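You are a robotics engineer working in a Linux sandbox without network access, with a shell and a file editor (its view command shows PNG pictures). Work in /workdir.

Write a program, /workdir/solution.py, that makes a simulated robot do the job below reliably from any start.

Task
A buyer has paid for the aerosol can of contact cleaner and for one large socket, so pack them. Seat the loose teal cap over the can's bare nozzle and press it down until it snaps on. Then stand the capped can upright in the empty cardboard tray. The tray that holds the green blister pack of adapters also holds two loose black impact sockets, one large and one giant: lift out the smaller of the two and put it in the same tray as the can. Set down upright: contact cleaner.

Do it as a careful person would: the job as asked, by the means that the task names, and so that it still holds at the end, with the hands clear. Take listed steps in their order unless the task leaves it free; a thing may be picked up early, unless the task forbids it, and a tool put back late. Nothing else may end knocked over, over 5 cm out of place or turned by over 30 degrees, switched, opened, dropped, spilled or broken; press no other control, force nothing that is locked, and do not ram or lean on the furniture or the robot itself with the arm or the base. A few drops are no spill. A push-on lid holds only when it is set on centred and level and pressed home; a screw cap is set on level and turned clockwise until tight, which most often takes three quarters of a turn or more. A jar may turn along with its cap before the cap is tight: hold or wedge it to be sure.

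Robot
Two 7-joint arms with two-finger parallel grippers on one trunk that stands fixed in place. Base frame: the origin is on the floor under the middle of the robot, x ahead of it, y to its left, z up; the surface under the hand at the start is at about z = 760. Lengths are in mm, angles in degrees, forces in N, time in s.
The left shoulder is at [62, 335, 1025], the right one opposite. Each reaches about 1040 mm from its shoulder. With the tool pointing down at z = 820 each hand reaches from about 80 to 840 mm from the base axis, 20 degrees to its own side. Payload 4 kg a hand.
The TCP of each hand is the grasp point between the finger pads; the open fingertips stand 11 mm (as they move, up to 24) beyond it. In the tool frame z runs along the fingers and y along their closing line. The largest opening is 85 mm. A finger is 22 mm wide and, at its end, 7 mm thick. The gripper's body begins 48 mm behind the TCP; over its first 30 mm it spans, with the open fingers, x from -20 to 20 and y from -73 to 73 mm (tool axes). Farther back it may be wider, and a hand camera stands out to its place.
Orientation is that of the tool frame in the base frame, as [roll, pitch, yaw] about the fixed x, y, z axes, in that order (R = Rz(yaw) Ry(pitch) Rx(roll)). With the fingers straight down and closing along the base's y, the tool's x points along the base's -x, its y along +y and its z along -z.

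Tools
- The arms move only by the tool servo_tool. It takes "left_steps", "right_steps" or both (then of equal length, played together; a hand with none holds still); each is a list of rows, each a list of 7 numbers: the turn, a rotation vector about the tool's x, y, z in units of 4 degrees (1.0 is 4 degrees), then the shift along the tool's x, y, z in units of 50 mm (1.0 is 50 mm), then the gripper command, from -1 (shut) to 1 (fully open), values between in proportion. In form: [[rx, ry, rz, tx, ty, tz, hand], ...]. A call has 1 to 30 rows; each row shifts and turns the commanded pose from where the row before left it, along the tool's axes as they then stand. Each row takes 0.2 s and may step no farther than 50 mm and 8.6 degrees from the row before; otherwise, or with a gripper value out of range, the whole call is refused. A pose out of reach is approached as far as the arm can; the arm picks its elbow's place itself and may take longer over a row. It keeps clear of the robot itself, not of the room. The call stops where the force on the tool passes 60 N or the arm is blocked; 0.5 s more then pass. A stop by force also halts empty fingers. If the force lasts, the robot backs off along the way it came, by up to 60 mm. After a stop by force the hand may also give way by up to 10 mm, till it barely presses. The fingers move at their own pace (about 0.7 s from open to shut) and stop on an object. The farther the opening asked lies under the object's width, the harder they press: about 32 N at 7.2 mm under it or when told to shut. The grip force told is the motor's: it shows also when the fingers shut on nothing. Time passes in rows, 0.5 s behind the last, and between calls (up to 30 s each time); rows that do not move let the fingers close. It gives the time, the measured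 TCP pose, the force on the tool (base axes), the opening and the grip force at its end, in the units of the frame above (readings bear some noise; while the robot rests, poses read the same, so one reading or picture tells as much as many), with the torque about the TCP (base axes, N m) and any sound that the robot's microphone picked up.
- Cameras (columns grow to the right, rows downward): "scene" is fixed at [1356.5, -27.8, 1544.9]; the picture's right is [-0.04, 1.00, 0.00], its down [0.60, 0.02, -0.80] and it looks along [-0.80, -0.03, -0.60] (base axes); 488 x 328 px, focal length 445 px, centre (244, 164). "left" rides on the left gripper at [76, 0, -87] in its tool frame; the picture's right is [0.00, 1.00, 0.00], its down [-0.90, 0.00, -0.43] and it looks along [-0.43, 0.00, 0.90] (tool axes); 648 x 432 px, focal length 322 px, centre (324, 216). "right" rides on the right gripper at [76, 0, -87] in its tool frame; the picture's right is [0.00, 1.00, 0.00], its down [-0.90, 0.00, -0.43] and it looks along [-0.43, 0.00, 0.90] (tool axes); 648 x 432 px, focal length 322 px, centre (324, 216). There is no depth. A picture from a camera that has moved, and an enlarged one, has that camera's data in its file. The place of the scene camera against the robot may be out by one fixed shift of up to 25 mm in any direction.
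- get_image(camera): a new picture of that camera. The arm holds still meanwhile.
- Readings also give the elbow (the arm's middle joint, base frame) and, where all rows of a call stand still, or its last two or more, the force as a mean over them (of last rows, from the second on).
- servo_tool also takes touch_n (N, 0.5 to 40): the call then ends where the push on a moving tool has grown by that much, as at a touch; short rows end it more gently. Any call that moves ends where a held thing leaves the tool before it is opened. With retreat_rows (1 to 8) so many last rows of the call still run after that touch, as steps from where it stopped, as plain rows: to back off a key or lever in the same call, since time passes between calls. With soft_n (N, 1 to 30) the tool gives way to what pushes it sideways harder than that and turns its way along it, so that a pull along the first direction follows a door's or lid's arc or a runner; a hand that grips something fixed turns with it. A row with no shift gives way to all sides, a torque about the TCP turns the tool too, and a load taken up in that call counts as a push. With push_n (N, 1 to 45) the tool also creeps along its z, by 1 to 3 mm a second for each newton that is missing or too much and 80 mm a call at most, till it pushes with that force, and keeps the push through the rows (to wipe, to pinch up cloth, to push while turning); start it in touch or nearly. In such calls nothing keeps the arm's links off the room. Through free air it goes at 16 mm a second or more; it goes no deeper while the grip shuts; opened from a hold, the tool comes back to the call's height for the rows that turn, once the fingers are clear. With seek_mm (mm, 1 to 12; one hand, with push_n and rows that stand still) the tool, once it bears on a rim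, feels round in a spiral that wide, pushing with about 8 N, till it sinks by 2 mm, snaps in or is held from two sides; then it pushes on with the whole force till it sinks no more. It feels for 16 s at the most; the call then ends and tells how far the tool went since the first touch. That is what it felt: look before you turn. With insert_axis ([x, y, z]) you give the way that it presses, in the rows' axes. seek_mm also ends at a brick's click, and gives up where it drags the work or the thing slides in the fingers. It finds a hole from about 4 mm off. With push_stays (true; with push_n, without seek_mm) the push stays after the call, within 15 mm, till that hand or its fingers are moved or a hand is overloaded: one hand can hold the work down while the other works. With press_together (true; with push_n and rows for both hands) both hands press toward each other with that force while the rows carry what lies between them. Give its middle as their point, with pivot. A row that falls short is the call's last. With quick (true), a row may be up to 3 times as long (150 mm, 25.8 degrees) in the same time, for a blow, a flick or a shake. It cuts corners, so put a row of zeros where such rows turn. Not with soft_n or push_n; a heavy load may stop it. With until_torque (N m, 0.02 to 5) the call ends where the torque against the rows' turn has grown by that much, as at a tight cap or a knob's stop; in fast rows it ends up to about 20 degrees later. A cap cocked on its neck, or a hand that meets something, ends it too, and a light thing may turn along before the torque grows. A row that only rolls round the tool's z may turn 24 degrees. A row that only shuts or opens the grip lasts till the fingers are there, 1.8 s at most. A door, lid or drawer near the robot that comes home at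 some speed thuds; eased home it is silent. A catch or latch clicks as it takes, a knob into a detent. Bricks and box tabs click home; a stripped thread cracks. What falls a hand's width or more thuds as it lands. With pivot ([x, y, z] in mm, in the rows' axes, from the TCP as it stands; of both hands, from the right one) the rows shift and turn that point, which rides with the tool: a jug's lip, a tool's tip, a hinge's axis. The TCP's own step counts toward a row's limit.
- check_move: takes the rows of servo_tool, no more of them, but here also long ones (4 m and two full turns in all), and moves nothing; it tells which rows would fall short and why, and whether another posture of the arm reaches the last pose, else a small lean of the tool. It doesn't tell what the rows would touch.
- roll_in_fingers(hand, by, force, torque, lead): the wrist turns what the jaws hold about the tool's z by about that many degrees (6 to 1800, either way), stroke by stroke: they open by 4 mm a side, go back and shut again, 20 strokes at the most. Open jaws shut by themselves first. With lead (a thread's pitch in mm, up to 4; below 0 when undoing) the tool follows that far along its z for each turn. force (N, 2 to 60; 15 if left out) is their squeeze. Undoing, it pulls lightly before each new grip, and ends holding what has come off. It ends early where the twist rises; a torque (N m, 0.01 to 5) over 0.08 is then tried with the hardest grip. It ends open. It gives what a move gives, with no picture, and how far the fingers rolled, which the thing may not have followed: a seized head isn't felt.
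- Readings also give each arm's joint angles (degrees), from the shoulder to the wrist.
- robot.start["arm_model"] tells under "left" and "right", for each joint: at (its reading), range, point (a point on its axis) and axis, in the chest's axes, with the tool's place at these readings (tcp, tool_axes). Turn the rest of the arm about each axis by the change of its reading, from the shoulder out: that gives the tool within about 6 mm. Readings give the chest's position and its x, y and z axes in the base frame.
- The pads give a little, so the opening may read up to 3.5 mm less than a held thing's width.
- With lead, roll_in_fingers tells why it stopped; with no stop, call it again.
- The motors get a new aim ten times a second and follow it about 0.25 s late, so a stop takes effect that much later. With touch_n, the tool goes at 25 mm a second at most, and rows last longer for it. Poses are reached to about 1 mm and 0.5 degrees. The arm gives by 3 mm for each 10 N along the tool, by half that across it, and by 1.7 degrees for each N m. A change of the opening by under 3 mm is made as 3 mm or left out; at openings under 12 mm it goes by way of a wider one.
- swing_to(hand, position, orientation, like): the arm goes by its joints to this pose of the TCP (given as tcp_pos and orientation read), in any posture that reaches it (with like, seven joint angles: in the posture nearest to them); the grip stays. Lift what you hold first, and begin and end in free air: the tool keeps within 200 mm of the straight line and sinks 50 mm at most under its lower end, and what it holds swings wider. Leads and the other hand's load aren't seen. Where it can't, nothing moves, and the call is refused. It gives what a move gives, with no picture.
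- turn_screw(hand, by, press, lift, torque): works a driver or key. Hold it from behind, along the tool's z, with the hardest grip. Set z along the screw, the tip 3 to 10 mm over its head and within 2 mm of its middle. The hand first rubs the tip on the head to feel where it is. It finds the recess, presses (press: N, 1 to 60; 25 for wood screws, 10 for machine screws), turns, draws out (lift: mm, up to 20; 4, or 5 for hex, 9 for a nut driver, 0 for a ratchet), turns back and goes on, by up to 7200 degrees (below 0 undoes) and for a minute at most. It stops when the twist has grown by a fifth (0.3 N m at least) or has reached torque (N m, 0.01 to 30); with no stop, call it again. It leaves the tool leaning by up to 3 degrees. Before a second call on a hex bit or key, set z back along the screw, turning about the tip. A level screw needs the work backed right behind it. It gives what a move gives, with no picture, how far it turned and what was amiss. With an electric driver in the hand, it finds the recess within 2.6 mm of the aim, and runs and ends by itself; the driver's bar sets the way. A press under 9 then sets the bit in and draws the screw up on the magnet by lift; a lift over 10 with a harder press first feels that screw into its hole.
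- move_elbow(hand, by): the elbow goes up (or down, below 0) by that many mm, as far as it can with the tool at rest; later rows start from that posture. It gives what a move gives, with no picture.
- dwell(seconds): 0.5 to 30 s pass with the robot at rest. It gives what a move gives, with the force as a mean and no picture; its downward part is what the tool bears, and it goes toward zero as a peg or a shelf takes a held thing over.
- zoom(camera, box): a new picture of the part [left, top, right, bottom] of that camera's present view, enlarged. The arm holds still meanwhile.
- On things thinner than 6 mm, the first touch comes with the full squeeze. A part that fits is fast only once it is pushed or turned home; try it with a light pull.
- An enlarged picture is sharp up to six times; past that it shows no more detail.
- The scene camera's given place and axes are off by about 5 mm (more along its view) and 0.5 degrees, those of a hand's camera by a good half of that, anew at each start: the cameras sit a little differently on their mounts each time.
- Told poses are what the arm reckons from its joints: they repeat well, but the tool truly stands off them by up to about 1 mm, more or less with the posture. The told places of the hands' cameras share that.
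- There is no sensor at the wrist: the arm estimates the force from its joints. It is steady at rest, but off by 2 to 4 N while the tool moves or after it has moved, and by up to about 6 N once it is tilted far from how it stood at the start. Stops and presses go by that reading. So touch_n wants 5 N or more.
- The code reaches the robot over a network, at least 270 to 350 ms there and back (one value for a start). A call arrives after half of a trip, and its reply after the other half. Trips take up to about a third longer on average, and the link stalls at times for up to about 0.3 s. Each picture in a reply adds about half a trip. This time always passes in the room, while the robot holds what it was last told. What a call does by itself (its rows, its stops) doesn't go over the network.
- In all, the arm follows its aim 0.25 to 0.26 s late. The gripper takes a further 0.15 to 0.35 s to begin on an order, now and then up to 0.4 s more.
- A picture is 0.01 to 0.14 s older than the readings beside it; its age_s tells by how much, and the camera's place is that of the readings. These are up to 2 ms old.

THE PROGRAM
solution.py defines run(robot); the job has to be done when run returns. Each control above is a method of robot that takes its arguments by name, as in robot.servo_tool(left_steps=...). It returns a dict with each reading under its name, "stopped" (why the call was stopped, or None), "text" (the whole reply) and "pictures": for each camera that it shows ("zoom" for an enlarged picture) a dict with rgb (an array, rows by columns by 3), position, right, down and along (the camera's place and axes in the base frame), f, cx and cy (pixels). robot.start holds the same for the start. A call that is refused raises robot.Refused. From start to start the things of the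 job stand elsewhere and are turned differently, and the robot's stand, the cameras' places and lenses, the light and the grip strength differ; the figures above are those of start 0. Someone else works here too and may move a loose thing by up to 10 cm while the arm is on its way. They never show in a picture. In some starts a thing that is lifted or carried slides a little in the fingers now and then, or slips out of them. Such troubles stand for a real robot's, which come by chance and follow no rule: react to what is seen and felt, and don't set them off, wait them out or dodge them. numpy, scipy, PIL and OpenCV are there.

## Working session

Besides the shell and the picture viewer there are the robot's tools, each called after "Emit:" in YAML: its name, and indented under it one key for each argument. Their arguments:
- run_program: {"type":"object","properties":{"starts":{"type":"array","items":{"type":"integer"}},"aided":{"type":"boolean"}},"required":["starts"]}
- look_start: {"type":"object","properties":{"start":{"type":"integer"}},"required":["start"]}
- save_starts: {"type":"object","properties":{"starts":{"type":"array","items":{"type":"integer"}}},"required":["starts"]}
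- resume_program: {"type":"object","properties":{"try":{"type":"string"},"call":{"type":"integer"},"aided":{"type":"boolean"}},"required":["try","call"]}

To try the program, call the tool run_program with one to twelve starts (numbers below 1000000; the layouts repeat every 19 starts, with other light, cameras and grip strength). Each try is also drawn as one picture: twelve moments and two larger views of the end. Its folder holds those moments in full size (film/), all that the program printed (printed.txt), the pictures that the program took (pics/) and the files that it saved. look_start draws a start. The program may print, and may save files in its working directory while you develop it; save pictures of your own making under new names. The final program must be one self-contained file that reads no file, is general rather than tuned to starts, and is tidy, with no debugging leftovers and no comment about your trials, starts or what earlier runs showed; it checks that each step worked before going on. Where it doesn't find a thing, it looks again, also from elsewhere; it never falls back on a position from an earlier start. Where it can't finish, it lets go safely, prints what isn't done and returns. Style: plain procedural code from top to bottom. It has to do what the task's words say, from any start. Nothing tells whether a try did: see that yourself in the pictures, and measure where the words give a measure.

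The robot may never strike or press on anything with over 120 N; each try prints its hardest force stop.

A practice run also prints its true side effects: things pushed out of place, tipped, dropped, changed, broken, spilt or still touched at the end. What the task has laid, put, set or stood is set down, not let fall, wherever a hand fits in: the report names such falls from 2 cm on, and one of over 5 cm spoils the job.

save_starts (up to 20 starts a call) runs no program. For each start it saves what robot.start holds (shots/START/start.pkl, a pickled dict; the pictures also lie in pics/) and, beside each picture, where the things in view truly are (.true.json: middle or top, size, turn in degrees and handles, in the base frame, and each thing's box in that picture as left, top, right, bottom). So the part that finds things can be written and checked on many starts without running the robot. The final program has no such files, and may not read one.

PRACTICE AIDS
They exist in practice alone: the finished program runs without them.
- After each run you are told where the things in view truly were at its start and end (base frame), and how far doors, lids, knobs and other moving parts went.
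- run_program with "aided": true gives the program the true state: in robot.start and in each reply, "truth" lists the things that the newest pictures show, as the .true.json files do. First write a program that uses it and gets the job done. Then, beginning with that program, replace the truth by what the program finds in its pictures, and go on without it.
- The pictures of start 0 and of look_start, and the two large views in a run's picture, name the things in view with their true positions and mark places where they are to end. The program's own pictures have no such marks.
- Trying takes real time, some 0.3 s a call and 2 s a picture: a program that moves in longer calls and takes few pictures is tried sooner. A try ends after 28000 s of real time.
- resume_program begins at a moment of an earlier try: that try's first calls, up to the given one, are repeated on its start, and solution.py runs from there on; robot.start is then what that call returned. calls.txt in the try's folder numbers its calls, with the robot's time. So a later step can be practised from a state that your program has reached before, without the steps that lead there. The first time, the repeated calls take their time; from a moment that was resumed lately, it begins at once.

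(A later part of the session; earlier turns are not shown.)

```bash
cd /workdir && cat src/d_arm.py src/z_dev.py
```

```text
# ---------------------------------------------------------------- moving the arms

def call(control, **arguments):
    reply = state["reading"] = control(**arguments)
    state["snapped"] |= "snap" in str(reply.get("heard"))
    return reply


def tcp(hand):
    return np.array(state["reading"][hand + "_tcp_pos"], float)


def axes_of(hand):
    return Rotation.from_euler("xyz", state["reading"][hand + "_orientation"], degrees=True).as_matrix()


def gap_of(hand):
    return state["reading"][hand + "_finger_gap"]


def attitude(hand):
    """The hand's yaw, within half a turn of the way the arm points, and its tilt."""
    axes, ahead = axes_of(hand), heading(hand, tcp(hand))
    yaw = ahead + wrap(np.degrees(np.arctan2(axes[0, 1], -axes[1, 1])) - ahead)
    return yaw, np.degrees(np.arctan2(axes[:, 2] @ unit(yaw), -axes[2, 2]))


def take(hand):
    """A new picture from the hand's camera, with its layers."""
    pic = dict(state["robot"].get_image(camera=hand)["pictures"][hand])
    for key in ("position", "right", "down", "along"):
        pic[key] = np.asarray(pic[key], float)
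    pic["position"] = pic["position"] + state["mount"][hand] @ [pic["right"], pic["down"]]
    return add_layers(pic, hand, tcp(hand), axes_of(hand), gap_of(hand))


def play(hand, rows, **options):
    """Runs the rows; tells whether they ended at a touch."""
    rows = [[float(v) for v in row] + [state["grip"][hand] / (OPEN / 2) - 1] for row in rows]
    for first in range(0, len(rows), 30):
        stopped = call(state["robot"].servo_tool, **{hand + "_steps": rows[first:first + 30]}, **options)["stopped"]
        if stopped and "left the tool" in stopped:
            state["home"][hand] = None
            raise Missed("the held thing slipped out")
        if stopped and "touch_n" not in options:
            raise Missed("the %s arm was stopped" % hand)
        if stopped:
            return True
    return False


def rows_to(hand, target, yaw, tilt, step):
    """Rows along a straight line on which yaw and tilt change evenly."""
    (yaw0, tilt0), axes, way = attitude(hand), axes_of(hand), target - tcp(hand)
    count = int(np.ceil(max(np.linalg.norm(way) / step, np.hypot(yaw - yaw0, tilt - tilt0) / 7.5, 1)))
    rows = []
    for share in np.arange(1, count + 1) / count:
        ahead = tool_axes(yaw0 + share * (yaw - yaw0), tilt0 + share * (tilt - tilt0))
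        twist = np.degrees(Rotation.from_matrix(axes.T @ ahead).as_rotvec())
        rows.append([*(twist / 4), *(axes.T @ way / count / 50)])
        axes = ahead
    return rows


def move(hand, target, yaw=None, tilt=None, step=40):
    """Goes straight to a pose; without yaw and tilt the hand keeps its attitude."""
    if yaw is None:
        yaw, tilt = attitude(hand)
    for _ in range(3):
        play(hand, rows_to(hand, target, yaw, tilt, step))
        if np.linalg.norm(tcp(hand) - target) < 2:
            return
    if np.linalg.norm(tcp(hand) - target) > 8:
        raise Missed("the %s hand can't reach its aim" % hand)


def rise(hand):
    if tcp(hand)[2] < TRAVEL_HEIGHT - 5:
        move(hand, at_height(tcp(hand), TRAVEL_HEIGHT))


def swing(hand, position, yaw, tilt):
    """Goes high up and then by the joints to a high pose, with the elbow over the arm."""
    if tcp(hand)[2] < TABLE + 290:
        move(hand, at_height(tcp(hand), TABLE + 300))
    wrist = position - WRIST_BEHIND_TCP * tool_axes(yaw, tilt)[:, 2]
    ahead, aside = (1 if hand == "right" else -1) * np.array([heading(hand, wrist), wrap(yaw - heading(hand, wrist))])
    bend = [aside, -70, 0] if tilt == SIDE_TILT else [0, 60, aside]
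    orientation = Rotation.from_matrix(tool_axes(yaw, tilt)).as_euler("xyz", degrees=True)
    reply = call(state["robot"].swing_to, hand=hand, position=[float(v) for v in position],
                 orientation=[float(v) for v in orientation],
                 like=[float(v) for v in (ahead, 20, 0, 100, *bend)])
    if reply["stopped"]:
        raise Stuck("the %s arm was stopped" % hand)


def travel(hand, target, yaw, tilt):
    """Goes up clear of everything on the bench and then over to a high pose."""
    joints = state["reading"][hand + "_joint angles"]
    if joints[5] < 0 or abs(joints[2]) > 70:
        swing(hand, at_height(target, max(target[2], LOOKOUT_HEIGHT)), heading(hand, target), LOOK_TILT)
    rise(hand)
    move(hand, target, yaw, tilt)


def feel_to(hand, target, force, step=3):
    """Moves the hand until it touches with that force; tells whether it did."""
    return play(hand, rows_to(hand, target, *attitude(hand), step), touch_n=force)


def feel_down(hand, lowest, force, step=3):
    return feel_to(hand, at_height(tcp(hand), lowest), force, step)


def grip(hand, opening):
    if state["grip"][hand] != opening:
        state["grip"][hand] = opening
        play(hand, [[0] * 6])


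def close_on(hand, opening, least, most):
    """Grips a thing whose width lies in that range and notes where it came from."""
    grip(hand, opening)
    if not least < gap_of(hand) < most:
        raise Missed("the fingers didn't get hold")
    state["home"][hand] = (tcp(hand), *attitude(hand))


def set_down(hand, z, slack):
    """Lowers a held thing until it stands, with the TCP at z or up to slack higher, and lets go."""
    move(hand, at_height(tcp(hand), min(tcp(hand)[2], z + slack + 6)), step=20)
    for _ in range(4):
        before = tcp(hand)[2]
        if not feel_down(hand, z - 14, 6):
            raise Missed("nothing bears the held thing there")
        if tcp(hand)[2] < z + 4 or before - tcp(hand)[2] < 3:
            break
    grip(hand, OPEN)
    state["home"][hand] = None


def withdraw(hand):
    """Takes the open hand away along its fingers and then up."""
    if tcp(hand)[2] < TRAVEL_HEIGHT - 5:
        move(hand, tcp(hand) - 70 * axes_of(hand)[:, 2], step=25)
        rise(hand)


def let_go(hand):
    """Puts back whatever the hand still holds and takes the hand clear."""
    if state["home"][hand] is not None:
        place, yaw, tilt = state["home"][hand]
        if apart(tcp(hand), place) > 10:
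            travel(hand, at_height(place, TRAVEL_HEIGHT + 20), yaw, tilt)
        set_down(hand, place[2], 70)
    grip(hand, OPEN if gap_of(hand) < 70 else state["grip"][hand])
    withdraw(hand)


# ---------------------------------------------------------------- looking and picking

WATCH_POSE = (np.array([600.0, 110.0, 1120.0]), -85.0, 55.0)
LOOKOUTS = {"right": [(500, -280), (700, -300), (560, -130), (520, -480)],
            "left": [(560, 300), (680, 300), (500, 450), (560, 150)]}


def look_from(hand, lookout):
    place = at_height(lookout, LOOKOUT_HEIGHT)
    travel(hand, place, heading(hand, place), LOOK_TILT)
    return take(hand)


def search(hand, name, find):
    """Looks for a thing from one lookout after another; for the right hand the left one helps."""
    for lookout in LOOKOUTS[hand]:
        found = find(look_from(hand, lookout))
        if found is None and hand == "right":
            found = find(take("left"))
        if found is not None:
            return found
    raise Stuck("%s isn't to be seen" % name)


def overhead(hand, find, place, aside=0.0):
    """The thing's pose and picture from straight above it, with the hand turned that far aside."""
    for _ in range(4):
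        yaw = heading(hand, place) + aside
        travel(hand, at_height(place, max(TRAVEL_HEIGHT, place[2] + 130)) - 32 * unit(yaw), yaw, LOOK_TILT)
        pic = take(hand)
        found = find(pic, place)
        if found is None:
            break
        if apart(found, place) < 20:
            return found, pic
        place = found
    raise Missed("the thing isn't where it was seen")


def sight(hand, find, place):
    """Like overhead; the first time, two turned looks also tell how the camera sits on its mount."""
    if hand in state["mount known"]:
        return overhead(hand, find, place)
    first, one = overhead(hand, find, place, 50)
    second, other = overhead(hand, find, first, -50)
    lever = np.c_[one["right"] - other["right"], one["down"] - other["down"]]
    shift = np.linalg.solve(lever[:2], (second - first)[:2])
    place = first[:3] + shift @ [one["right"], one["down"]]
    state["mount"][hand] = shift
    found, pic = overhead(hand, find, at_height(place, first[2]))
    if np.linalg.norm(shift) > 15 or apart(found, place) > 2.5:
        raise Missed("the thing moved while it was being measured")
    state["mount known"].add(hand)
    return found, pic


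def roomiest_yaw(hand, pic, ground, thing, position, tilt, opening, can=None):
    """The yaw at which the open fingers find the most room beside a thing."""
    fingers = lattice([-11, 11], np.array([-1, 1]) * (opening / 2 + 11), [0])
    knuckles = lattice([-14, 14], np.array([-1, 1]) * (opening / 2 + 34), [-40])
    body = np.vstack([fingers, fingers - [0, 0, 30], knuckles, knuckles * [1, 0.8, 1]])
    yaws = heading(hand, position) + np.arange(-115, 116, 5)
    own = placed(circles((40, -20), (40, 25)), thing)
    room = room_on(pic, ground, np.array([body @ tool_axes(yaw, tilt).T + position for yaw in yaws]), own).min(1)
    score = np.minimum(room, 15) - 0.02 * np.abs(yaws - heading(hand, position))
    for k, yaw in enumerate(yaws):
        if can is not None:
            score[k] = min(score[k], room_beside_can(can, position, yaw, tilt) - 10)
        if wrist_reach(hand, at_height(position, TRAVEL_HEIGHT), yaw, tilt) > 728:
            score[k] -= 100
    return yaws[score.argmax()]


def reach_down(hand, find, thing, position, yaw, tilt, opening):
    """Lowers the open fingers round a thing, after a last look that it is still there."""
    grip(hand, opening)
    travel(hand, at_height(position, TRAVEL_HEIGHT), yaw, tilt)
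    move(hand, position + [0, 0, 70])
    found = find(take(hand), thing)
    if found is None or apart(found, thing) > 6:
        raise Missed("the thing isn't where it was seen")
    if feel_down(hand, position[2], 9, step=5) and tcp(hand)[2] > position[2] + 6:
        raise Missed("the fingers came down on something")




# ================= development hooks (not part of the final program)
import pickle, builtins, functools, sys, time
LOG = open('log.txt', 'w')
def log(*a): builtins.print(*a, file=LOG, flush=True)
def print(*a): builtins.print(*a); log('PRINT', *a)
_T = {}; _n = [0]
_K = {'lid': 'lid', 'contact cleaner can': 'can', 'large impact socket': 'sock', 'sold tray': 'tray'}
def _r(v):
    if isinstance(v, dict): return 'pic%s' % v.get('n')
    if isinstance(v, (tuple, list)): return [_r(x) for x in v]
    if isinstance(v, np.ndarray): return np.round(v, 1).tolist() if v.size < 10 else 'arr'
    if isinstance(v, float): return round(float(v), 1)
    return getattr(v, '__name__', v)
def _truth(reply):
    for t in reply.get('truth') or []:
        n = _K.get(t['name'])
        if n:
            c = np.array(t.get('centre', t.get('top')))
            if n not in _T or np.abs(c - _T[n]['c']).max() > 1.5 or t.get('tilt') != _T[n].get('tilt'):
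                if n != 'tray' or n not in _T or np.abs(c - _T[n]['c'])[:2].max() > 1.5: log('        truth', n, c, 'tilt', t.get('tilt'), 'yaw', t['yaw'])
            _T[n] = dict(t, c=c)
_call = call
def call(control, **k):
    r = _call(control, **k)
    h = k.get('hand') or ('left' if 'left_steps' in k else 'right')
    log('    t%.1f' % r['clock'], h[0], r[h + '_tcp_pos'], _r(attitude(h)), 'F', r[h + '_wrist_force'], 'gap', r[h + '_finger_gap'], r[h + '_grasp_force'],
        'J', np.round(r[h + '_joint angles']).astype(int).tolist(), 'el', int(r[h + '_elbow'][2]), (r['stopped'] or '')[30:90], r.get('heard', ''))
    _truth(r)
    return r
_add = add_layers
def add_layers(pic, hand, position, axes, gap):
    _n[0] += 1; pic['n'] = _n[0]
    raw = {k: pic[k] for k in ('rgb', 'position', 'right', 'down', 'along', 'f', 'cx', 'cy')}
    out = _add(pic, hand, position, axes, gap)
    pickle.dump(dict(pic=raw, cam=hand, cast=state['cast'][hand], T=dict(_T), r={k: v for k, v in state['reading'].items() if k not in ('pictures', 'truth')}), open('p%03d_%s.pkl' % (_n[0], hand), 'wb'))
    return out
def _trace(name):
    f = globals()[name]
    @functools.wraps(f)
    def g(*a, **k):
        t0 = time.process_time(); out = f(*a, **k); log('  ', name, _r(a), '->', _r(out), '%.1fs' % (time.process_time() - t0)); return out
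    globals()[name] = g
for _name in ['find_cap', 'find_held_cap', 'find_bare_can', 'find_valve', 'find_tray', 'find_pack', 'find_socket', 'roomiest_yaw', 'handover_spot', 'place_for_socket', 'side_yaw', 'find_lying', 'find_fallen_socket']:
    if _name in globals(): _trace(_name)
_run = run
def run(robot):
    _truth(robot.start)
    _run(robot)
    log('mount', state['mount'], 'clock', state['reading']['clock'])
```

```bash
cd /workdir && cat src/e_job.py; cat dev/e2.py
```

```text
# ---------------------------------------------------------------- capping the can

def cap_on_bench(pic, near=None):
    return find_cap(pic, TABLE)


def cap_on_can(pic, near=None):
    return find_cap(pic, TABLE + SEAT_HEIGHT)


def cap_anywhere(pic):
    on_can = cap_on_can(pic)
    return cap_on_bench(pic) if on_can is None else on_can


def cap_in_hand(pic, shape, offset):
    """The cap's pose in the right hand, given its offset from the TCP when it was gripped."""
    yaw = attitude("right")[0]
    pose = find_held_cap(pic, shape, np.r_[tcp("right") + turn(yaw) @ offset, yaw, 0])
    if pose is None:
        state["home"]["right"] = None
        raise Missed("the held thing is no longer in the fingers")
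    return pose


def pick_up_cap(cap, can):
    """Grips the cap from above; returns its offset from the TCP."""
    cap, pic = sight("right", cap_on_bench, cap)
    state["nearest x"] = min(state["nearest x"], cap[0], can[0])
    can_now = find_bare_can(take("left"))
    position = at_height(cap, TABLE + 30)
    yaw = roomiest_yaw("right", pic, "bench", cap, position, 0, OPEN, can if can_now is None else can_now)
    reach_down("right", cap_on_bench, cap, position, yaw, 0, OPEN)
    close_on("right", 58, 59, 69)
    return np.array([0, 0, cap[2] - tcp("right")[2]])


def line_up_cap(offset, can):
    """Brings the held cap level over the nozzle; returns how far its middle is above the TCP."""
    for _ in range(TRIES):
        yaw = heading("right", can)
        travel("right", at_height(can, TRAVEL_HEIGHT + 10) - 62 * unit(yaw), yaw, 0)
        pic = take("right")
        cap = cap_in_hand(pic, SQUEEZED_CAP_SHAPE, offset)
        valve = find_valve(pic, can)
        if valve is None or apart(valve, can) > 20:
            can = find_bare_can(take("left")) if valve is None else valve
            if can is None:
                break
            continue
        pitch = cap[4] if abs(cap[4]) > 7 else 0.0
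        lever = turn(yaw, -pitch) @ turn(yaw).T @ (cap[:3] - tcp("right"))
        move("right", at_height(valve, TABLE + CAN_HEIGHT + 12 + CAP_HEIGHT / 2) - lever, yaw, pitch, step=20)
        can = find_bare_can(take("left"))
        if can is None or apart(can, valve) < 20:
            return lever[2]
    raise Missed("the can isn't where it was seen")


def press_cap_home(above_tcp):
    """Seats the held cap with a light touch, then grips harder and presses."""
    seated = TABLE + SEAT_HEIGHT + CAP_HEIGHT / 2 - above_tcp
    if not feel_down("right", seated - 16, 7) or tcp("right")[2] > seated + 12:
        raise Missed("the cap doesn't sit down on the can")
    state["home"]["right"] = None
    grip("right", 55)
    feel_down("right", tcp("right")[2] - 25, 26, step=2)
    grip("right", OPEN)
    withdraw("right")


def press_with_fingertips(cap):
    """Presses on the middle of a cap that sits loose on the can."""
    cap, _ = sight("right", cap_on_can, cap)
    top = cap[2] + CAP_HEIGHT / 2
    grip("right", 14)
    move("right", at_height(cap, top + 45), heading("right", cap), 0)
    feel_down("right", top + 5, 30, step=2)
    move("right", at_height(cap, top + 60))
    grip("right", OPEN)


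def cap_the_can():
    cap = search("right", "the cap", cap_anywhere)
    if cap[2] > TABLE + SEAT_HEIGHT:
        press_with_fingertips(cap)
    else:
        can = search("right", "the can", find_bare_can)
        press_cap_home(line_up_cap(pick_up_cap(cap, can), can))
    if not state["snapped"]:
        raise Missed("the cap hasn't snapped on")


# ---------------------------------------------------------------- standing the can in the tray

def tray_now():
    """The tray as the watching left hand sees it, or as last seen while the right arm hides it."""
    pic = take("left")
    tray, support = fit_outline(pic, "card", TRAY_SHAPE, state["tray"], [0, 1, 3], (8, 6))
    if support < 0.55:
        tray = find_tray(pic, state["tray"], 132, 0.55)
    if tray is not None:
        state["tray"] = tray
    return state["tray"]


def far_end(tray):
    """The direction along the tray that leads away from the right shoulder."""
    along = unit(tray[3])
    return along if along @ (tray[:3] - SHOULDER["right"]) > 0 else -along


def side_yaw(place):
    """A yaw for holding the can from the side that leaves the wrist room to draw back."""
    ahead = heading("right", place)
    for yaw in ahead + np.arange(0, 95, 5):
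        drawn_back = at_height(place, TABLE + 90) - 80 * tool_axes(yaw, SIDE_TILT)[:, 2]
        if wrist_reach("right", drawn_back, yaw, SIDE_TILT) > 310:
            break
    return yaw


def pick_up_can(can):
    """Grips the capped can round its body; returns the cap's offset from the TCP."""
    yaw = side_yaw(can)
    position = at_height(can, TABLE + 90) - 3 * unit(yaw)
    ready = position - 80 * tool_axes(yaw, SIDE_TILT)[:, 2]
    swing("right", at_height(ready, TABLE + 300), yaw, SIDE_TILT)
    move("right", ready)
    found = cap_on_can(take("right"))
    if found is None or apart(found, can) > 8:
        raise Missed("the can isn't where it was seen")
    move("right", position, step=20)
    close_on("right", 50, 61, 70)
    return turn(yaw).T @ (can[:3] - tcp("right"))


def carry_can(offset):
    """Takes the can just over the rim to the tray's far half, watching how it hangs.

    Returns its foot's depth below the TCP.
    """
    cap_over_foot = SEAT_HEIGHT + CAP_HEIGHT / 2
    cap = cap_in_hand(take("right"), CAP_AND_BAND_SHAPE, offset)
    bias = cap[:3] - tcp("right") - turn(attitude("right")[0]) @ offset
    tray = tray_now()
    for _ in range(40):
        hand, (yaw, tilt) = tcp("right"), attitude("right")
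        lever = cap[:3] - bias - hand
        depth, slide = cap_over_foot - lever[2], offset[2] - lever[2]
        aim = tray[:3] + 55 * far_end(tray) - lever
        way, outside = apart(aim, hand), outside_tray(tray, hand)
        if slide > 25 and outside > CAN_RADIUS + 10:
            set_down("right", TABLE + depth, 8)
            raise Missed("the can slid in the fingers")
        if way < 12 or (slide > 25 and outside < -CAN_RADIUS - 40):
            return depth
        height = TRAY_RIM + 15 + depth
        if hand[2] < height - 6:
            move("right", at_height(hand, height), step=20)
        else:
            share = min(1, max(45, outside - CAN_RADIUS - 15) / way) if outside > -CAN_RADIUS - 10 else 1
            upright = SIDE_TILT if abs(cap[4]) < 7 and abs(tilt - SIDE_TILT) < 3 else tilt + cap[4]
            move("right", at_height(hand + share * (aim - hand), height),
                 yaw + share * (side_yaw(aim) - yaw), np.clip(upright, 40, 85), step=30)
            tray = tray_now()
        cap = cap_in_hand(take("right"), CAP_AND_BAND_SHAPE, offset)
    raise Missed("the can doesn't get to the tray")


def pack_the_can():
    if state["tray"] is None:
        middle = np.array([750.0, -300.0])
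        state["tray"] = search("right", "the empty tray", lambda pic: find_tray(pic, middle, 300, 0.93))
    can, _ = sight("right", cap_on_can, search("right", "the capped can", cap_on_can))
    if outside_tray(tray_now(), can) > -CAN_RADIUS:
        depth = carry_can(pick_up_can(can))
        set_down("right", TRAY_FLOOR + depth, 10)
        move("right", tcp("right") - 80 * axes_of("right")[:, 2], step=20)
        can = find_cap(take("right"), TRAY_FLOOR + SEAT_HEIGHT)
        if can is None or outside_tray(tray_now(), can) > -CAN_RADIUS:
            raise Missed("the can doesn't stand in the tray")
    state["can"] = can


# ---------------------------------------------------------------- fetching the socket

def socket_by_pack(pic, near=None):
    pack = find_pack(pic)
    return None if pack is None else find_socket(pic, pack, 240, "card")


def socket_on_card(pic, near):
    return find_socket(pic, near, 110, "card")


def socket_on_bench(pic, near):
    return find_socket(pic, near, 150, "bench")


def handover_spot():
    """Bare bench that both hands reach, no nearer its edge than things were seen to stand."""
    pic = look_from("right", LOOKOUTS["right"][0])
    spots = lattice(state["nearest x"] + np.arange(-15, 400, 5), np.arange(-400, 100, 5), [TABLE])
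    stretch = apart(spots, SHOULDER["left"])
    spots, stretch = spots[stretch < 720], stretch[stretch < 720]
    room = room_on(pic, "bench", spots)
    best = np.argmax(np.minimum(room, 90) - 0.03 * stretch)
    if room[best] < 45:
        raise Stuck("there is no bare bench to pass the socket over")
    return spots[best], pic


def check_socket_held(hand):
    if gap_of(hand) < 50:
        state["home"][hand] = None
        raise Missed("the socket slipped out")


def socket_to_bench():
    """The left hand lifts the socket out and stands it where the right one can take it."""
    tilt, opening, hold = 10, 74, 44
    if state["spot"] is None:
        state["spot"] = handover_spot()
        travel("right", np.array([450.0, -500.0, 1050.0]), -20, 10)
    spot, bench = state["spot"]
    socket, pic = sight("left", socket_on_card, search("left", "the large socket", socket_by_pack))
    position = at_height(socket, TRAY_FLOOR + hold)
    yaw = roomiest_yaw("left", pic, "brown", socket, position, tilt, opening)
    reach_down("left", socket_on_card, socket, position, yaw, tilt, opening)
    close_on("left", 40, 53, 64)
    hold = tcp("left")[2] - TRAY_FLOOR
    height = CLUTTER_TOP + hold + 35
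    move("left", at_height(position, height), step=25)
    check_socket_held("left")
    move("left", at_height(spot, height), heading("left", spot), tilt)
    check_socket_held("left")
    set_down("left", TABLE + hold, 25)
    rise("left")
    if socket_on_bench(take("left"), spot) is None:
        raise Missed("the socket doesn't stand on the bench")


def place_for_socket(tray, can, hold, tilt):
    """The TCP's place in the tray, near the robot, that keeps the gripper well clear of the can."""
    spots = placed(lattice(np.arange(-80, 81, 20), np.arange(-40, 41, 20), [0]), tray)
    spots[:, 2] = TRAY_FLOOR + hold

    def merit(spot):
        room = room_beside_can(can, spot, heading("right", spot), tilt)
        return min(room, apart(spot, can) - 63, 45) - 0.02 * apart(spot, SHOULDER["right"]) - 0.02 * apart(spot, tray)

    return max(spots, key=merit)


def socket_to_tray():
    tilt, hold = 25, 37
    travel("left", *WATCH_POSE)
    spot = state["spot"][0]
    socket, pic = sight("right", socket_on_bench, search("right", "the socket", lambda pic: socket_on_bench(pic, spot)))
    position = at_height(socket, TABLE + hold)
    yaw = roomiest_yaw("right", pic, "bench", socket, position, tilt, OPEN, state["can"])
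    reach_down("right", socket_on_bench, socket, position, yaw, tilt, OPEN)
    close_on("right", 40, 53, 64)
    hold = tcp("right")[2] - TABLE
    height = TRAY_RIM + hold + 35
    move("right", at_height(position, height), step=25)
    check_socket_held("right")
    aim = place_for_socket(tray_now(), state["can"], hold, tilt)
    move("right", at_height(aim, height), heading("right", aim), tilt, step=30)
    check_socket_held("right")
    set_down("right", aim[2], 25)
    withdraw("right")


def check_the_tray():
    """A last look from above that the capped can and the socket both stand in the tray."""
    tray = state["tray"]
    pic = look_from("right", tray[:3] - 50 * unit(heading("right", tray)))
    can, socket = find_cap(pic, TRAY_FLOOR + SEAT_HEIGHT), find_socket(pic, tray, 200, "card")
    for name, thing in (("capped can", can), ("socket", socket)):
        if thing is None or outside_tray(tray, thing) > -20:
            raise Stuck("the %s isn't seen standing in the tray" % name)


# ---------------------------------------------------------------- the job

def persist(step, hand):
    """Runs a step, and after a miss again from a fresh look."""
    for _ in range(TRIES):
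        try:
            return step()
        except Missed as miss:
            print("Trying again:", miss)
            let_go(hand)
    raise Stuck("it went wrong %d times" % TRIES)


def begin(robot):
    state.update({"robot": robot, "reading": robot.start, "cast": {}, "mount known": set(),
                  "mount": {"left": np.zeros(2), "right": np.zeros(2)}, "grip": {"left": OPEN, "right": OPEN},
                  "home": {"left": None, "right": None}, "snapped": False, "nearest x": np.inf,
                  "tray": None, "can": None, "spot": None})


def run(robot):
    begin(robot)
    steps = [("snap the cap on", cap_the_can, "right"),
             ("stand the can in the tray", pack_the_can, "right"),
             ("lift the socket out", socket_to_bench, "left"),
             ("put the socket in the tray", socket_to_tray, "right"),
             ("check the tray", check_the_tray, "right")]
    try:
        swing("right", at_height(LOOKOUTS["right"][0], LOOKOUT_HEIGHT), 0, LOOK_TILT)
        swing("left", *WATCH_POSE)
        take("left")
        while steps:
            persist(*steps[0][1:])
            steps.pop(0)
        print("Done: the capped can and the large socket stand in the tray.")
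    except (Stuck, Missed, robot.Refused) as trouble:
        for hand in SHOULDER:
            try:
                let_go(hand)
            except (Missed, robot.Refused):
                print("The %s hand couldn't be cleared." % hand)
        print("Stopped: %s. Not done: %s." % (trouble, "; ".join(step[0] for step in steps)))
def tip(c, yaw, ahead, ask):
    ready = c - 70 * tool_axes(yaw, 55)[:, 2]
    travel("right", at_height(ready, TRAVEL_HEIGHT), yaw, 55)
    move("right", ready); take('right')
    feel_to("right", c, 9, 5)
    grip('right', ask)
    edge = at_height(c + ahead * unit(yaw), TABLE)
    play("right", [[0, -7.5 / 4, 0, 0, 0, 0]] * 12, pivot=list(axes_of('right').T @ (edge - tcp('right'))))
    set_down("right", TABLE + ahead, 0)
    withdraw('right')
def looks(n):
    look_from('right', LOOKOUTS['right'][0]); take('left'); c=_T[n]['c']; log('LOOKS',_T[n])
    for aside,off in ((0,32),(40,130)):
        yaw=heading('right',c)+aside
        travel('right',at_height(c,TRAVEL_HEIGHT)-off*unit(yaw),yaw,25); take('right')
def bring(c, yaw, ask, aim, yaw2):
    travel('right',at_height(c,TRAVEL_HEIGHT),yaw,0); move('right',c+[0,0,70]); take('right'); feel_down('right',c[2],9,5); grip('right',ask)
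    move('right',c+[0,0,20]); move('right',at_height(aim,c[2]+20),yaw2,0); set_down('right',c[2],0); withdraw('right')
def run(robot):
    begin(robot); _truth(robot.start)
    swing("right", at_height(LOOKOUTS["right"][0], LOOKOUT_HEIGHT), 0, LOOK_TILT); swing("left", *WATCH_POSE); take('left')
    look_from('right', LOOKOUTS['right'][0])
    c=_T['lid']['c']; bring(c, 0, 58, [c[0]-30,-620], 0); looks('lid')
    for ahead in (33,23,33,23):
        tip(_T['lid']['c'], 70, ahead, 57); looks('lid')
    persist(cap_the_can,'right'); looks('lid')
    tip(_T['lid']['c'], -90, 33, 50); looks('can')
    c=_T['can']['c']; bring(c, 90, 50, c, 20); looks('can')
    c=_T['can']['c']; bring(c, 20, 50, c, 90); looks('can')
    tip(_T['lid']['c'], 90, 153, 50); looks('can')
```

```bash
cd /workdir && ls runs shots | head -80 | tr '\n' ' '; cat dev/lg.sh dev/ev.sh dev/off.py dev/t4.py dev/show.py; ls runs/010_start6 runs/010_start6/film | tr '\n' ' '
```

```text
runs: 002_start0 003_start0 004_start0 005_start0 005_start1 006_start10 006_start11 006_start2 006_start3 006_start4 006_start5 006_start6 006_start7 006_start8 006_start9 007_start9 008_start13 009_start1 009_start4 010_start1 010_start10 010_start13 010_start18 010_start4 010_start6 011_start13 012_start13 013_start4 014_start4  shots: 0 1 10 11 12 13 14 15 16 17 18 2 3 4 5 6 7 8 9 #!/bin/bash
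# compact log view: lg.sh run from to
grep -v "truth tray" runs/$1/log.txt | sed -e 's/\.0\b//g' -e 's/, / /g' -e 's/the force on the tool changed by as much as was asked.*the/TOUCH/' -e 's/; the commanded pose is now the//' | sed -n "${2:-1},${3:-9999}p" | cut -c1-190
#!/bin/bash
# events of runs: prints, stops and sounds
for d in "$@"; do echo "== $d"; grep -n "PRINT\|left the tool\|thud\|blocked\|Traceback\|passed\|^mount" $d/log.txt | sed -e 's/\.0\b//g' -e 's/, / /g' -e 's/J \[[^]]*\]//' -e 's/; the commanded pose is now the//' -e 's/  */ /g' | cut -c1-170; done
import sys,time,pickle; sys.path.insert(0,'dev')
from util import load,glob,np,cv2,Rot
import types
S=types.ModuleType('S'); exec(''.join(open('src/'+f).read() for f in ['a_head.py','b_geom.py','c_see.py']),S.__dict__)
def get(f):
    d=load(f); h=d['cam']; r=d['r']
    pic=S.add_layers(dict(d['pic']),h,np.array(r[h+'_tcp_pos']),Rot.from_euler('xyz',r[h+'_orientation'],degrees=True).as_matrix(),r[h+'_finger_gap'])
    pic['T']=d['T']; pic['r']=r; pic['f_']=f
    return pic
def tag(d,t,k=0):
    fs=sorted(glob.glob(d+'/s*_'+t+'.pkl')); return get(fs[k]) if fs else None
def prime(d):
    S.state['cast']={}
    tag(d,'surveyR') or tag(d,'survey'); tag(d,'watch') or tag(d,'sock_put')
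def R(a,n=1): return None if a is None else np.round(np.asarray(a,float),n).tolist()
def draw(pic,items,layer=None):
    im=np.ascontiguousarray(pic['rgb'][...,::-1]) if layer is None else cv2.cvtColor((np.nan_to_num(pic[layer],nan=.5)*255).clip(0,255).astype(np.uint8),cv2.COLOR_GRAY2BGR)
    im=im.copy()
    for sh,pose in items:
        if pose is None: continue
        h=cv2.convexHull((S.project(pic,S.placed(sh,pose))*16).round().astype(np.int32)); cv2.polylines(im,[h],True,(0,0,255),1,cv2.LINE_AA,4)
    return im
def mont(ims,n,out='dev/t.png',s=1):
    ims=list(ims)
    while len(ims)%n: ims.append(ims[0]*0)
    cv2.imwrite(out,cv2.resize(np.vstack([np.hstack(ims[i:i+n]) for i in range(0,len(ims),n)]),None,fx=s,fy=s,interpolation=cv2.INTER_AREA))
def getp(f):
    d=pickle.load(open(f,'rb')); h=d['cam']; r=d['r']
    S.state['cast']={h:d['cast']}
    ax=S.Rotation.from_euler('xyz',r[h+'_orientation'],degrees=True).as_matrix()
    return S.add_layers(dict(d['pic']),h,np.array(r[h+'_tcp_pos']),ax,r[h+'_finger_gap']),d
from off import *
bf=S.best_fit; last=[]
def spy(pic,layer,shape,g):
    fits=[S.fit_outline(pic,layer,shape,x,[0,1,3] if x[4] else [0,1],(16,8,4,2,1)) for x in g]
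    b=max(fits,key=lambda f:f[1]); o=[s for p,s in fits if p[4]!=b[0][4] or abs(S.wrap(2*(p[3]-b[0][3])))>40]
    last.append('%.2f/%.2f'%(b[1],max(o+[0]))); return b
S.best_fit=spy
def rep(f,n,p,d,extra=''):
    T=d['T'][n]; s='None' if p is None else 'e%.0f p%d a%.0f'%(S.apart(p,T['c']),p[4],(S.wrap(2*(p[3]-T['yaw']-90))/2 if which!='can' else p[3]) if p[4]==90 else 0)
    print(f[5:8],f[-14:-8].strip('/_'),'T%d'%T['tilt'],s,' '.join(last),extra,end=' | '); last.clear()
which=sys.argv[1]
for f in sys.argv[2:]:
    pic,d=getp(f)
    if which=='lid':
        p=S.find_loose_cap(pic); rep(f,'lid',p,d,'' if p is None or p[4]==90 else 'L%.2f'%np.median(S.seen(pic,'light',p[:3]+S.circles((29.5,23)))))
    if which=='can': rep(f,'lid',S.find_lying_can(pic),d); print(end='')
    if which=='sock':
        c=d['T']['sock']['c']; rep(f,'sock',S.find_loose_socket(pic,np.array([510,-200]),420,760) if c[1]<0 else S.find_loose_socket(pic,c,120,764),d)
print()
import sys,cv2,numpy as np,pickle,os
out=sys.argv[1]; n=int(sys.argv[2]); W=int(os.environ.get('W',648)); H=W*2//3
ims=[]
for f in sys.argv[3:]:
    d=pickle.load(open(f,'rb')); im=np.ascontiguousarray(d['pic']['rgb'][:,:,::-1])
    s=min(W/im.shape[1],H/im.shape[0]); im=cv2.resize(im,None,fx=s,fy=s,interpolation=cv2.INTER_AREA if s<1 else cv2.INTER_CUBIC)
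    c=np.zeros((H,W,3),np.uint8); c[:im.shape[0],:im.shape[1]]=im[:H,:W]
    cv2.putText(c,f[-36:],(3,14),0,0.45,(0,255,255),1); ims.append(c)
while len(ims)%n: ims.append(ims[0]*0)
cv2.imwrite(out,np.vstack([np.hstack(ims[i:i+n]) for i in range(0,len(ims),n)]))
runs/010_start6: calls.txt film film.png log.txt p001_left.pkl p002_right.pkl p003_right.pkl p004_right.pkl p005_right.pkl p006_right.pkl p007_left.pkl p008_right.pkl p009_right.pkl p010_left.pkl p011_right.pkl p012_left.pkl p013_right.pkl p014_right.pkl p015_left.pkl p016_right.pkl p017_right.pkl p018_left.pkl p019_right.pkl p020_right.pkl p021_right.pkl p022_left.pkl p023_right.pkl p024_right.pkl p025_left.pkl p026_right.pkl p027_right.pkl p028_right.pkl p029_left.pkl p030_right.pkl p031_right.pkl p032_left.pkl p033_right.pkl p034_left.pkl p035_right.pkl p036_left.pkl p037_right.pkl p038_left.pkl p039_right.pkl p040_left.pkl p041_right.pkl p042_right.pkl p043_left.pkl p044_right.pkl p045_left.pkl p046_left.pkl p047_left.pkl p048_left.pkl p049_left.pkl p050_left.pkl p051_right.pkl p052_right.pkl p053_right.pkl p054_left.pkl p055_right.pkl pics printed.txt solution.py  runs/010_start6/film: 00_0s.png 01_18s.png 02_40s.png 03_60s.png 04_82s.png 05_102s.png 06_121s.png 07_151s.png 08_181s.png 09_215s.png 10_254s.png 11_287s.png 
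```

View /workdir/start0/pics/000_scene.png

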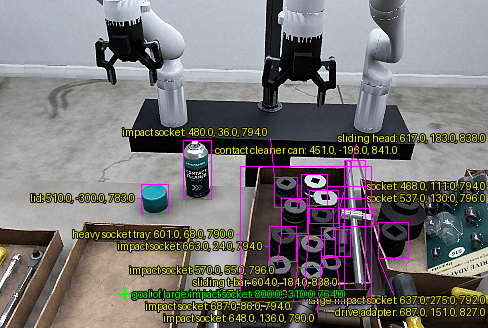

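```bash
cd /workdir && W=560 python dev/show.py /tmp/a.png 3 runs/010_start6/p0{44,45,48,50,51,55}_*.pkl; dev/lg.sh 010_start6 | tail -62 | cut -c1-150
```

```text
    t205.5 l [620.4 251.3 985.1] [-61.2 25] F [-0.4 -0.9 1] gap 85.3 0 J [-24 34 -32 83 -5 55 62] el 1377  
   find_socket ['pic47' [635.9 223.4 792 38.1 0] 110 'card'] -> [635.4 227.1 792 38.6 0] 0.2s
    t209.2 l [605.7 230.8 984.4] [-10.9 24.9] F [-0.1 -0.9 1.2] gap 85.3 0.1 J [5 21 -6 98 4 36 -3] el 1417  
   find_socket ['pic48' [637.1 225.5 792] 110 'card'] -> [637.3 225.5 792 38.2 0] 0.2s
   roomiest_yaw ['left' 'pic48' 'brown' [637.3 225.5 792 38.2 0] [637.3 225.5 808] 10 74] -> -60.8 0.0s
    t211.5 l [605.9 231.1 984.1] [-10.8 24.9] F [-0.5 -0.6 1] gap 74.3 0 J [5 21 -6 98 4 36 -3] el 1416  
    t214.7 l [637.2 225.8 985.8] [-60.7 10.1] F [-1.6 0 -1.4] gap 74.3 0 J [-5 38 -22 67 6 70 48] el 1357  
    t216.1 l [637.2 224.9 878.8] [-60.8 10.1] F [-1.7 0.3 0.6] gap 74.3 0 J [-5 44 -20 77 7 55 48] el 1330  
   find_socket ['pic49' [637.3 225.5 792 38.2 0] 110 'card'] -> [637.2 224.6 792 38 0] 0.1s
    t220.6 l [637.4 225.1 808.1] [-60.8 10.1] F [-0.9 -1.8 0.9] gap 74.3 0 J [-5 49 -19 81 9 46 48] el 1301  
    t222.1 l [637.3 225 808.5] [-60.8 10.1] F [-1.3 -1.6 2.2] gap 58.4 24.5 J [-5 49 -19 81 9 46 48] el 1301  
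    t224.1 l [637 224.6 939.5] [-60.8 10.1] F [-1.6 -0.5 -9.2] gap 58.4 23.5 J [-5 40 -21 72 6 63 48] el 1348  
        truth sock [636. 225. 922.] tilt 1 yaw -52
    t227.2 l [513.3 -194.3 937.3] [-49.6 10.1] F [-0.4 0.3 -8.6] gap 57.3 24 J [45 52 -12 47 11 72 -4] el 1284  
        truth sock [ 513. -194.  917.] tilt 2 yaw -44
    t228.2 l [515 -194.4 940.5] [-49.1 9.8] F [0.2 -1.4 -8.6] gap 57.3 24.2 J [45 52 -12 46 10 73 -4] el 1283  
        truth sock [ 514. -194.  920.] tilt 2 yaw -43
    t230.4 l [515.1 -195.4 835.2] [-49.1 9.8] F [-1.4 -1.1 -8.2] gap 56.4 23.7 J [44 57 -11 55 11 59 -6] el 1253  
        truth sock [ 514. -195.  813.] tilt 2 yaw -48
    t233.2 l [515.8 -195.4 814.5] [-49.3 9.8] F [-1.7 -0.5 -4.3] gap 56 23.6 J [45 58 -11 56 11 56 -6] el 1246 TOUCH c 
        truth sock [ 515. -195.  789.] tilt 2 yaw -49
    t234.7 l [514.6 -195.4 813.6] [-49.3 10] F [-1.9 -1.8 -5.9] gap 56 23.9 J [45 58 -11 57 11 56 -6] el 1247 TOUCH c 
        truth sock [ 514. -195.  788.] tilt 0 yaw -49
    t236.3 l [514.9 -195.4 814.9] [-49.3 10] F [0.4 -0.7 1.4] gap 84.8 0.2 J [45 58 -11 57 11 56 -6] el 1247  
    t239 l [516.3 -195.1 983.7] [-49.3 9.8] F [-2 -1.2 1] gap 84.8 0 J [45 52 -12 38 10 81 -3] el 1284  
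   find_socket ['pic50' [514.1 -195 760] 150 'bench'] -> [515.1 -195.1 788 41 0] 0.2s
    t242.6 l [600 110.2 1122.2] [-85 54.9] F [-0.3 0.9 0.5] gap 84.8 0 J [-31 41 -54 74 -23 63 83] el 1348  
    t243.6 l [599.9 109.4 1117.5] [-85 55.1] F [-1.5 1.9 1] gap 84.8 0 J [-31 41 -54 74 -23 64 83] el 1344  
    t244.7 l [601 110.9 1120.9] [-85.1 55.1] F [-2.7 1.9 -0.3] gap 84.8 0.1 J [-31 41 -54 74 -23 64 83] el 1345  
    t247.5 r [499.7 -281 1100.3] [7.1 24.9] F [-1.2 0.7 4.9] gap 85.3 0.1 J [-10 1 -16 101 0 53 1] el 1446  
   find_socket ['pic51' [514.1 -195 760] 150 'bench'] -> [513.6 -195.8 788 40.9 0] 0.2s
    t249.8 r [482.6 -205.8 984.2] [17 25.2] F [-1.6 0.3 5.4] gap 85.3 0.1 J [-2 8 -20 117 6 30 -5] el 1442  
   find_socket ['pic52' [513.6 -195.8 788 40.9 0] 150 'bench'] -> [513.9 -196.2 788 40.8 0] 0.2s
   roomiest_yaw ['right' 'pic52' 'bench' [513.9 -196.2 788 40.8 0] [513.9 -196.2 797] 25 85 [934.3 -376.2 917 0 0]] -> 97.1 0.0s
    t253.7 r [513.9 -196.3 985] [97.5 25.3] F [0.6 0.5 1.5] gap 85.3 0.1 J [-30 36 -51 88 2 65 82] el 1368  
    t255.2 r [514.1 -196 867.1] [97.5 25.4] F [-2.2 0.5 2.8] gap 85.3 0.2 J [-28 45 -46 97 7 48 84] el 1325  
   find_socket ['pic53' [513.9 -196.2 788 40.8 0] 150 'bench'] -> [514 -196.2 788 40.6 0] 0.2s
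    t259.9 r [514.1 -196.3 797.1] [97.4 25.3] F [-1.3 0.1 3.4] gap 85.3 0 J [-26 52 -42 100 11 39 85] el 1288  
    t262.1 r [514.4 -196.5 797.5] [97.4 25.3] F [-3 -1 5.3] gap 60.1 23.7 J [-26 52 -42 100 11 39 85] el 1288  
    t264.6 r [513.3 -195.1 886] [97.4 25.2] F [-2.1 -0.3 -4.8] gap 60.1 23.7 J [-28 43 -47 96 7 50 84] el 1334  
        truth sock [ 514. -194.  877.] tilt 0 yaw -49
   place_for_socket [[877.6 -380.7 787 3.1 0] [934.3 -376.2 917 0 0] 37.5 25] -> [796.7 -365 801.5] 0.0s
    t269.5 r [797 -366.1 887.6] [-2.2 25.1] F [-0.9 0.8 -4] gap 59.2 23.6 J [-2 50 2 65 -3 40 3] el 1297  
        truth sock [ 798. -366.  873.] tilt 0 yaw -143
    t270.9 r [797.8 -366.9 834.2] [-2.2 25.3] F [-0.1 1.4 -2.6] gap 59.2 23.5 J [-2 53 2 68 -3 34 3] el 1277  
        truth sock [ 799. -366.  820.] tilt 1 yaw -143
    t272.7 r [795.9 -364.8 830.8] [-2.2 25] F [-0.2 1.3 -4.1] gap 59.2 23.7 J [-2 53 1 68 -3 34 3] el 1275  
        truth sock [ 797. -364.  817.] tilt 1 yaw -143
    t273.8 r [797.6 -366.1 832.2] [-2.2 25] F [-0.1 0.9 -4.3] gap 59.2 23.5 J [-2 54 1 68 -3 34 3] el 1275  
        truth sock [ 799. -366.  818.] tilt 1 yaw -143
    t277 r [796.8 -366.6 805.9] [-2.2 25] F [0.8 0.3 -0.1] gap 59.2 23.9 J [-2 56 2 69 -3 31 3] el 1263 : TOUCH 
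        truth sock [ 798. -366.  792.] tilt 1 yaw -143
    t278.5 r [797 -366.7 805.9] [-2.2 25] F [0.3 0.4 -0.3] gap 59.2 23.5 J [-2 56 2 69 -3 31 3] el 1263  TOUCH  
    t281.1 r [796.9 -366.7 804.8] [-2.1 24.9] F [0.5 1.6 4.1] gap 84.8 0.1 J [-2 56 2 69 -3 31 3] el 1262  
        truth sock [ 798. -366.  792.] tilt 0 yaw -142
    t282.8 r [767.2 -365 868.5] [-2.1 25] F [-0.5 2.5 2.9] gap 84.8 0.1 J [-2 47 2 74 -2 34 3] el 1311  
    t284.2 r [767.1 -364.5 984.5] [-2.1 24.9] F [0.3 1 3.4] gap 84.8 0.1 J [-2 40 2 64 -2 51 2] el 1345  
    t286.1 r [827.8 -379 1099.7] [-3.1 25] F [-1 2.7 3.8] gap 84.8 0 J [-4 55 3 13 -3 87 1] el 1264  
   find_cap ['pic55' 894] -> [932.6 -376.2 917 0 0] 0.0s
   find_socket ['pic55' [877.6 -380.7 787 3.1 0] 200 'card'] -> [796.9 -367.1 792 37.9 0] 0.6s
PRINT Done: the capped can and the large socket stand in the tray.
mount {'left': array([-0.78769281 -2.25568373]) 'right': array([-0.29182547  0.06386234])} clock 286.1
```

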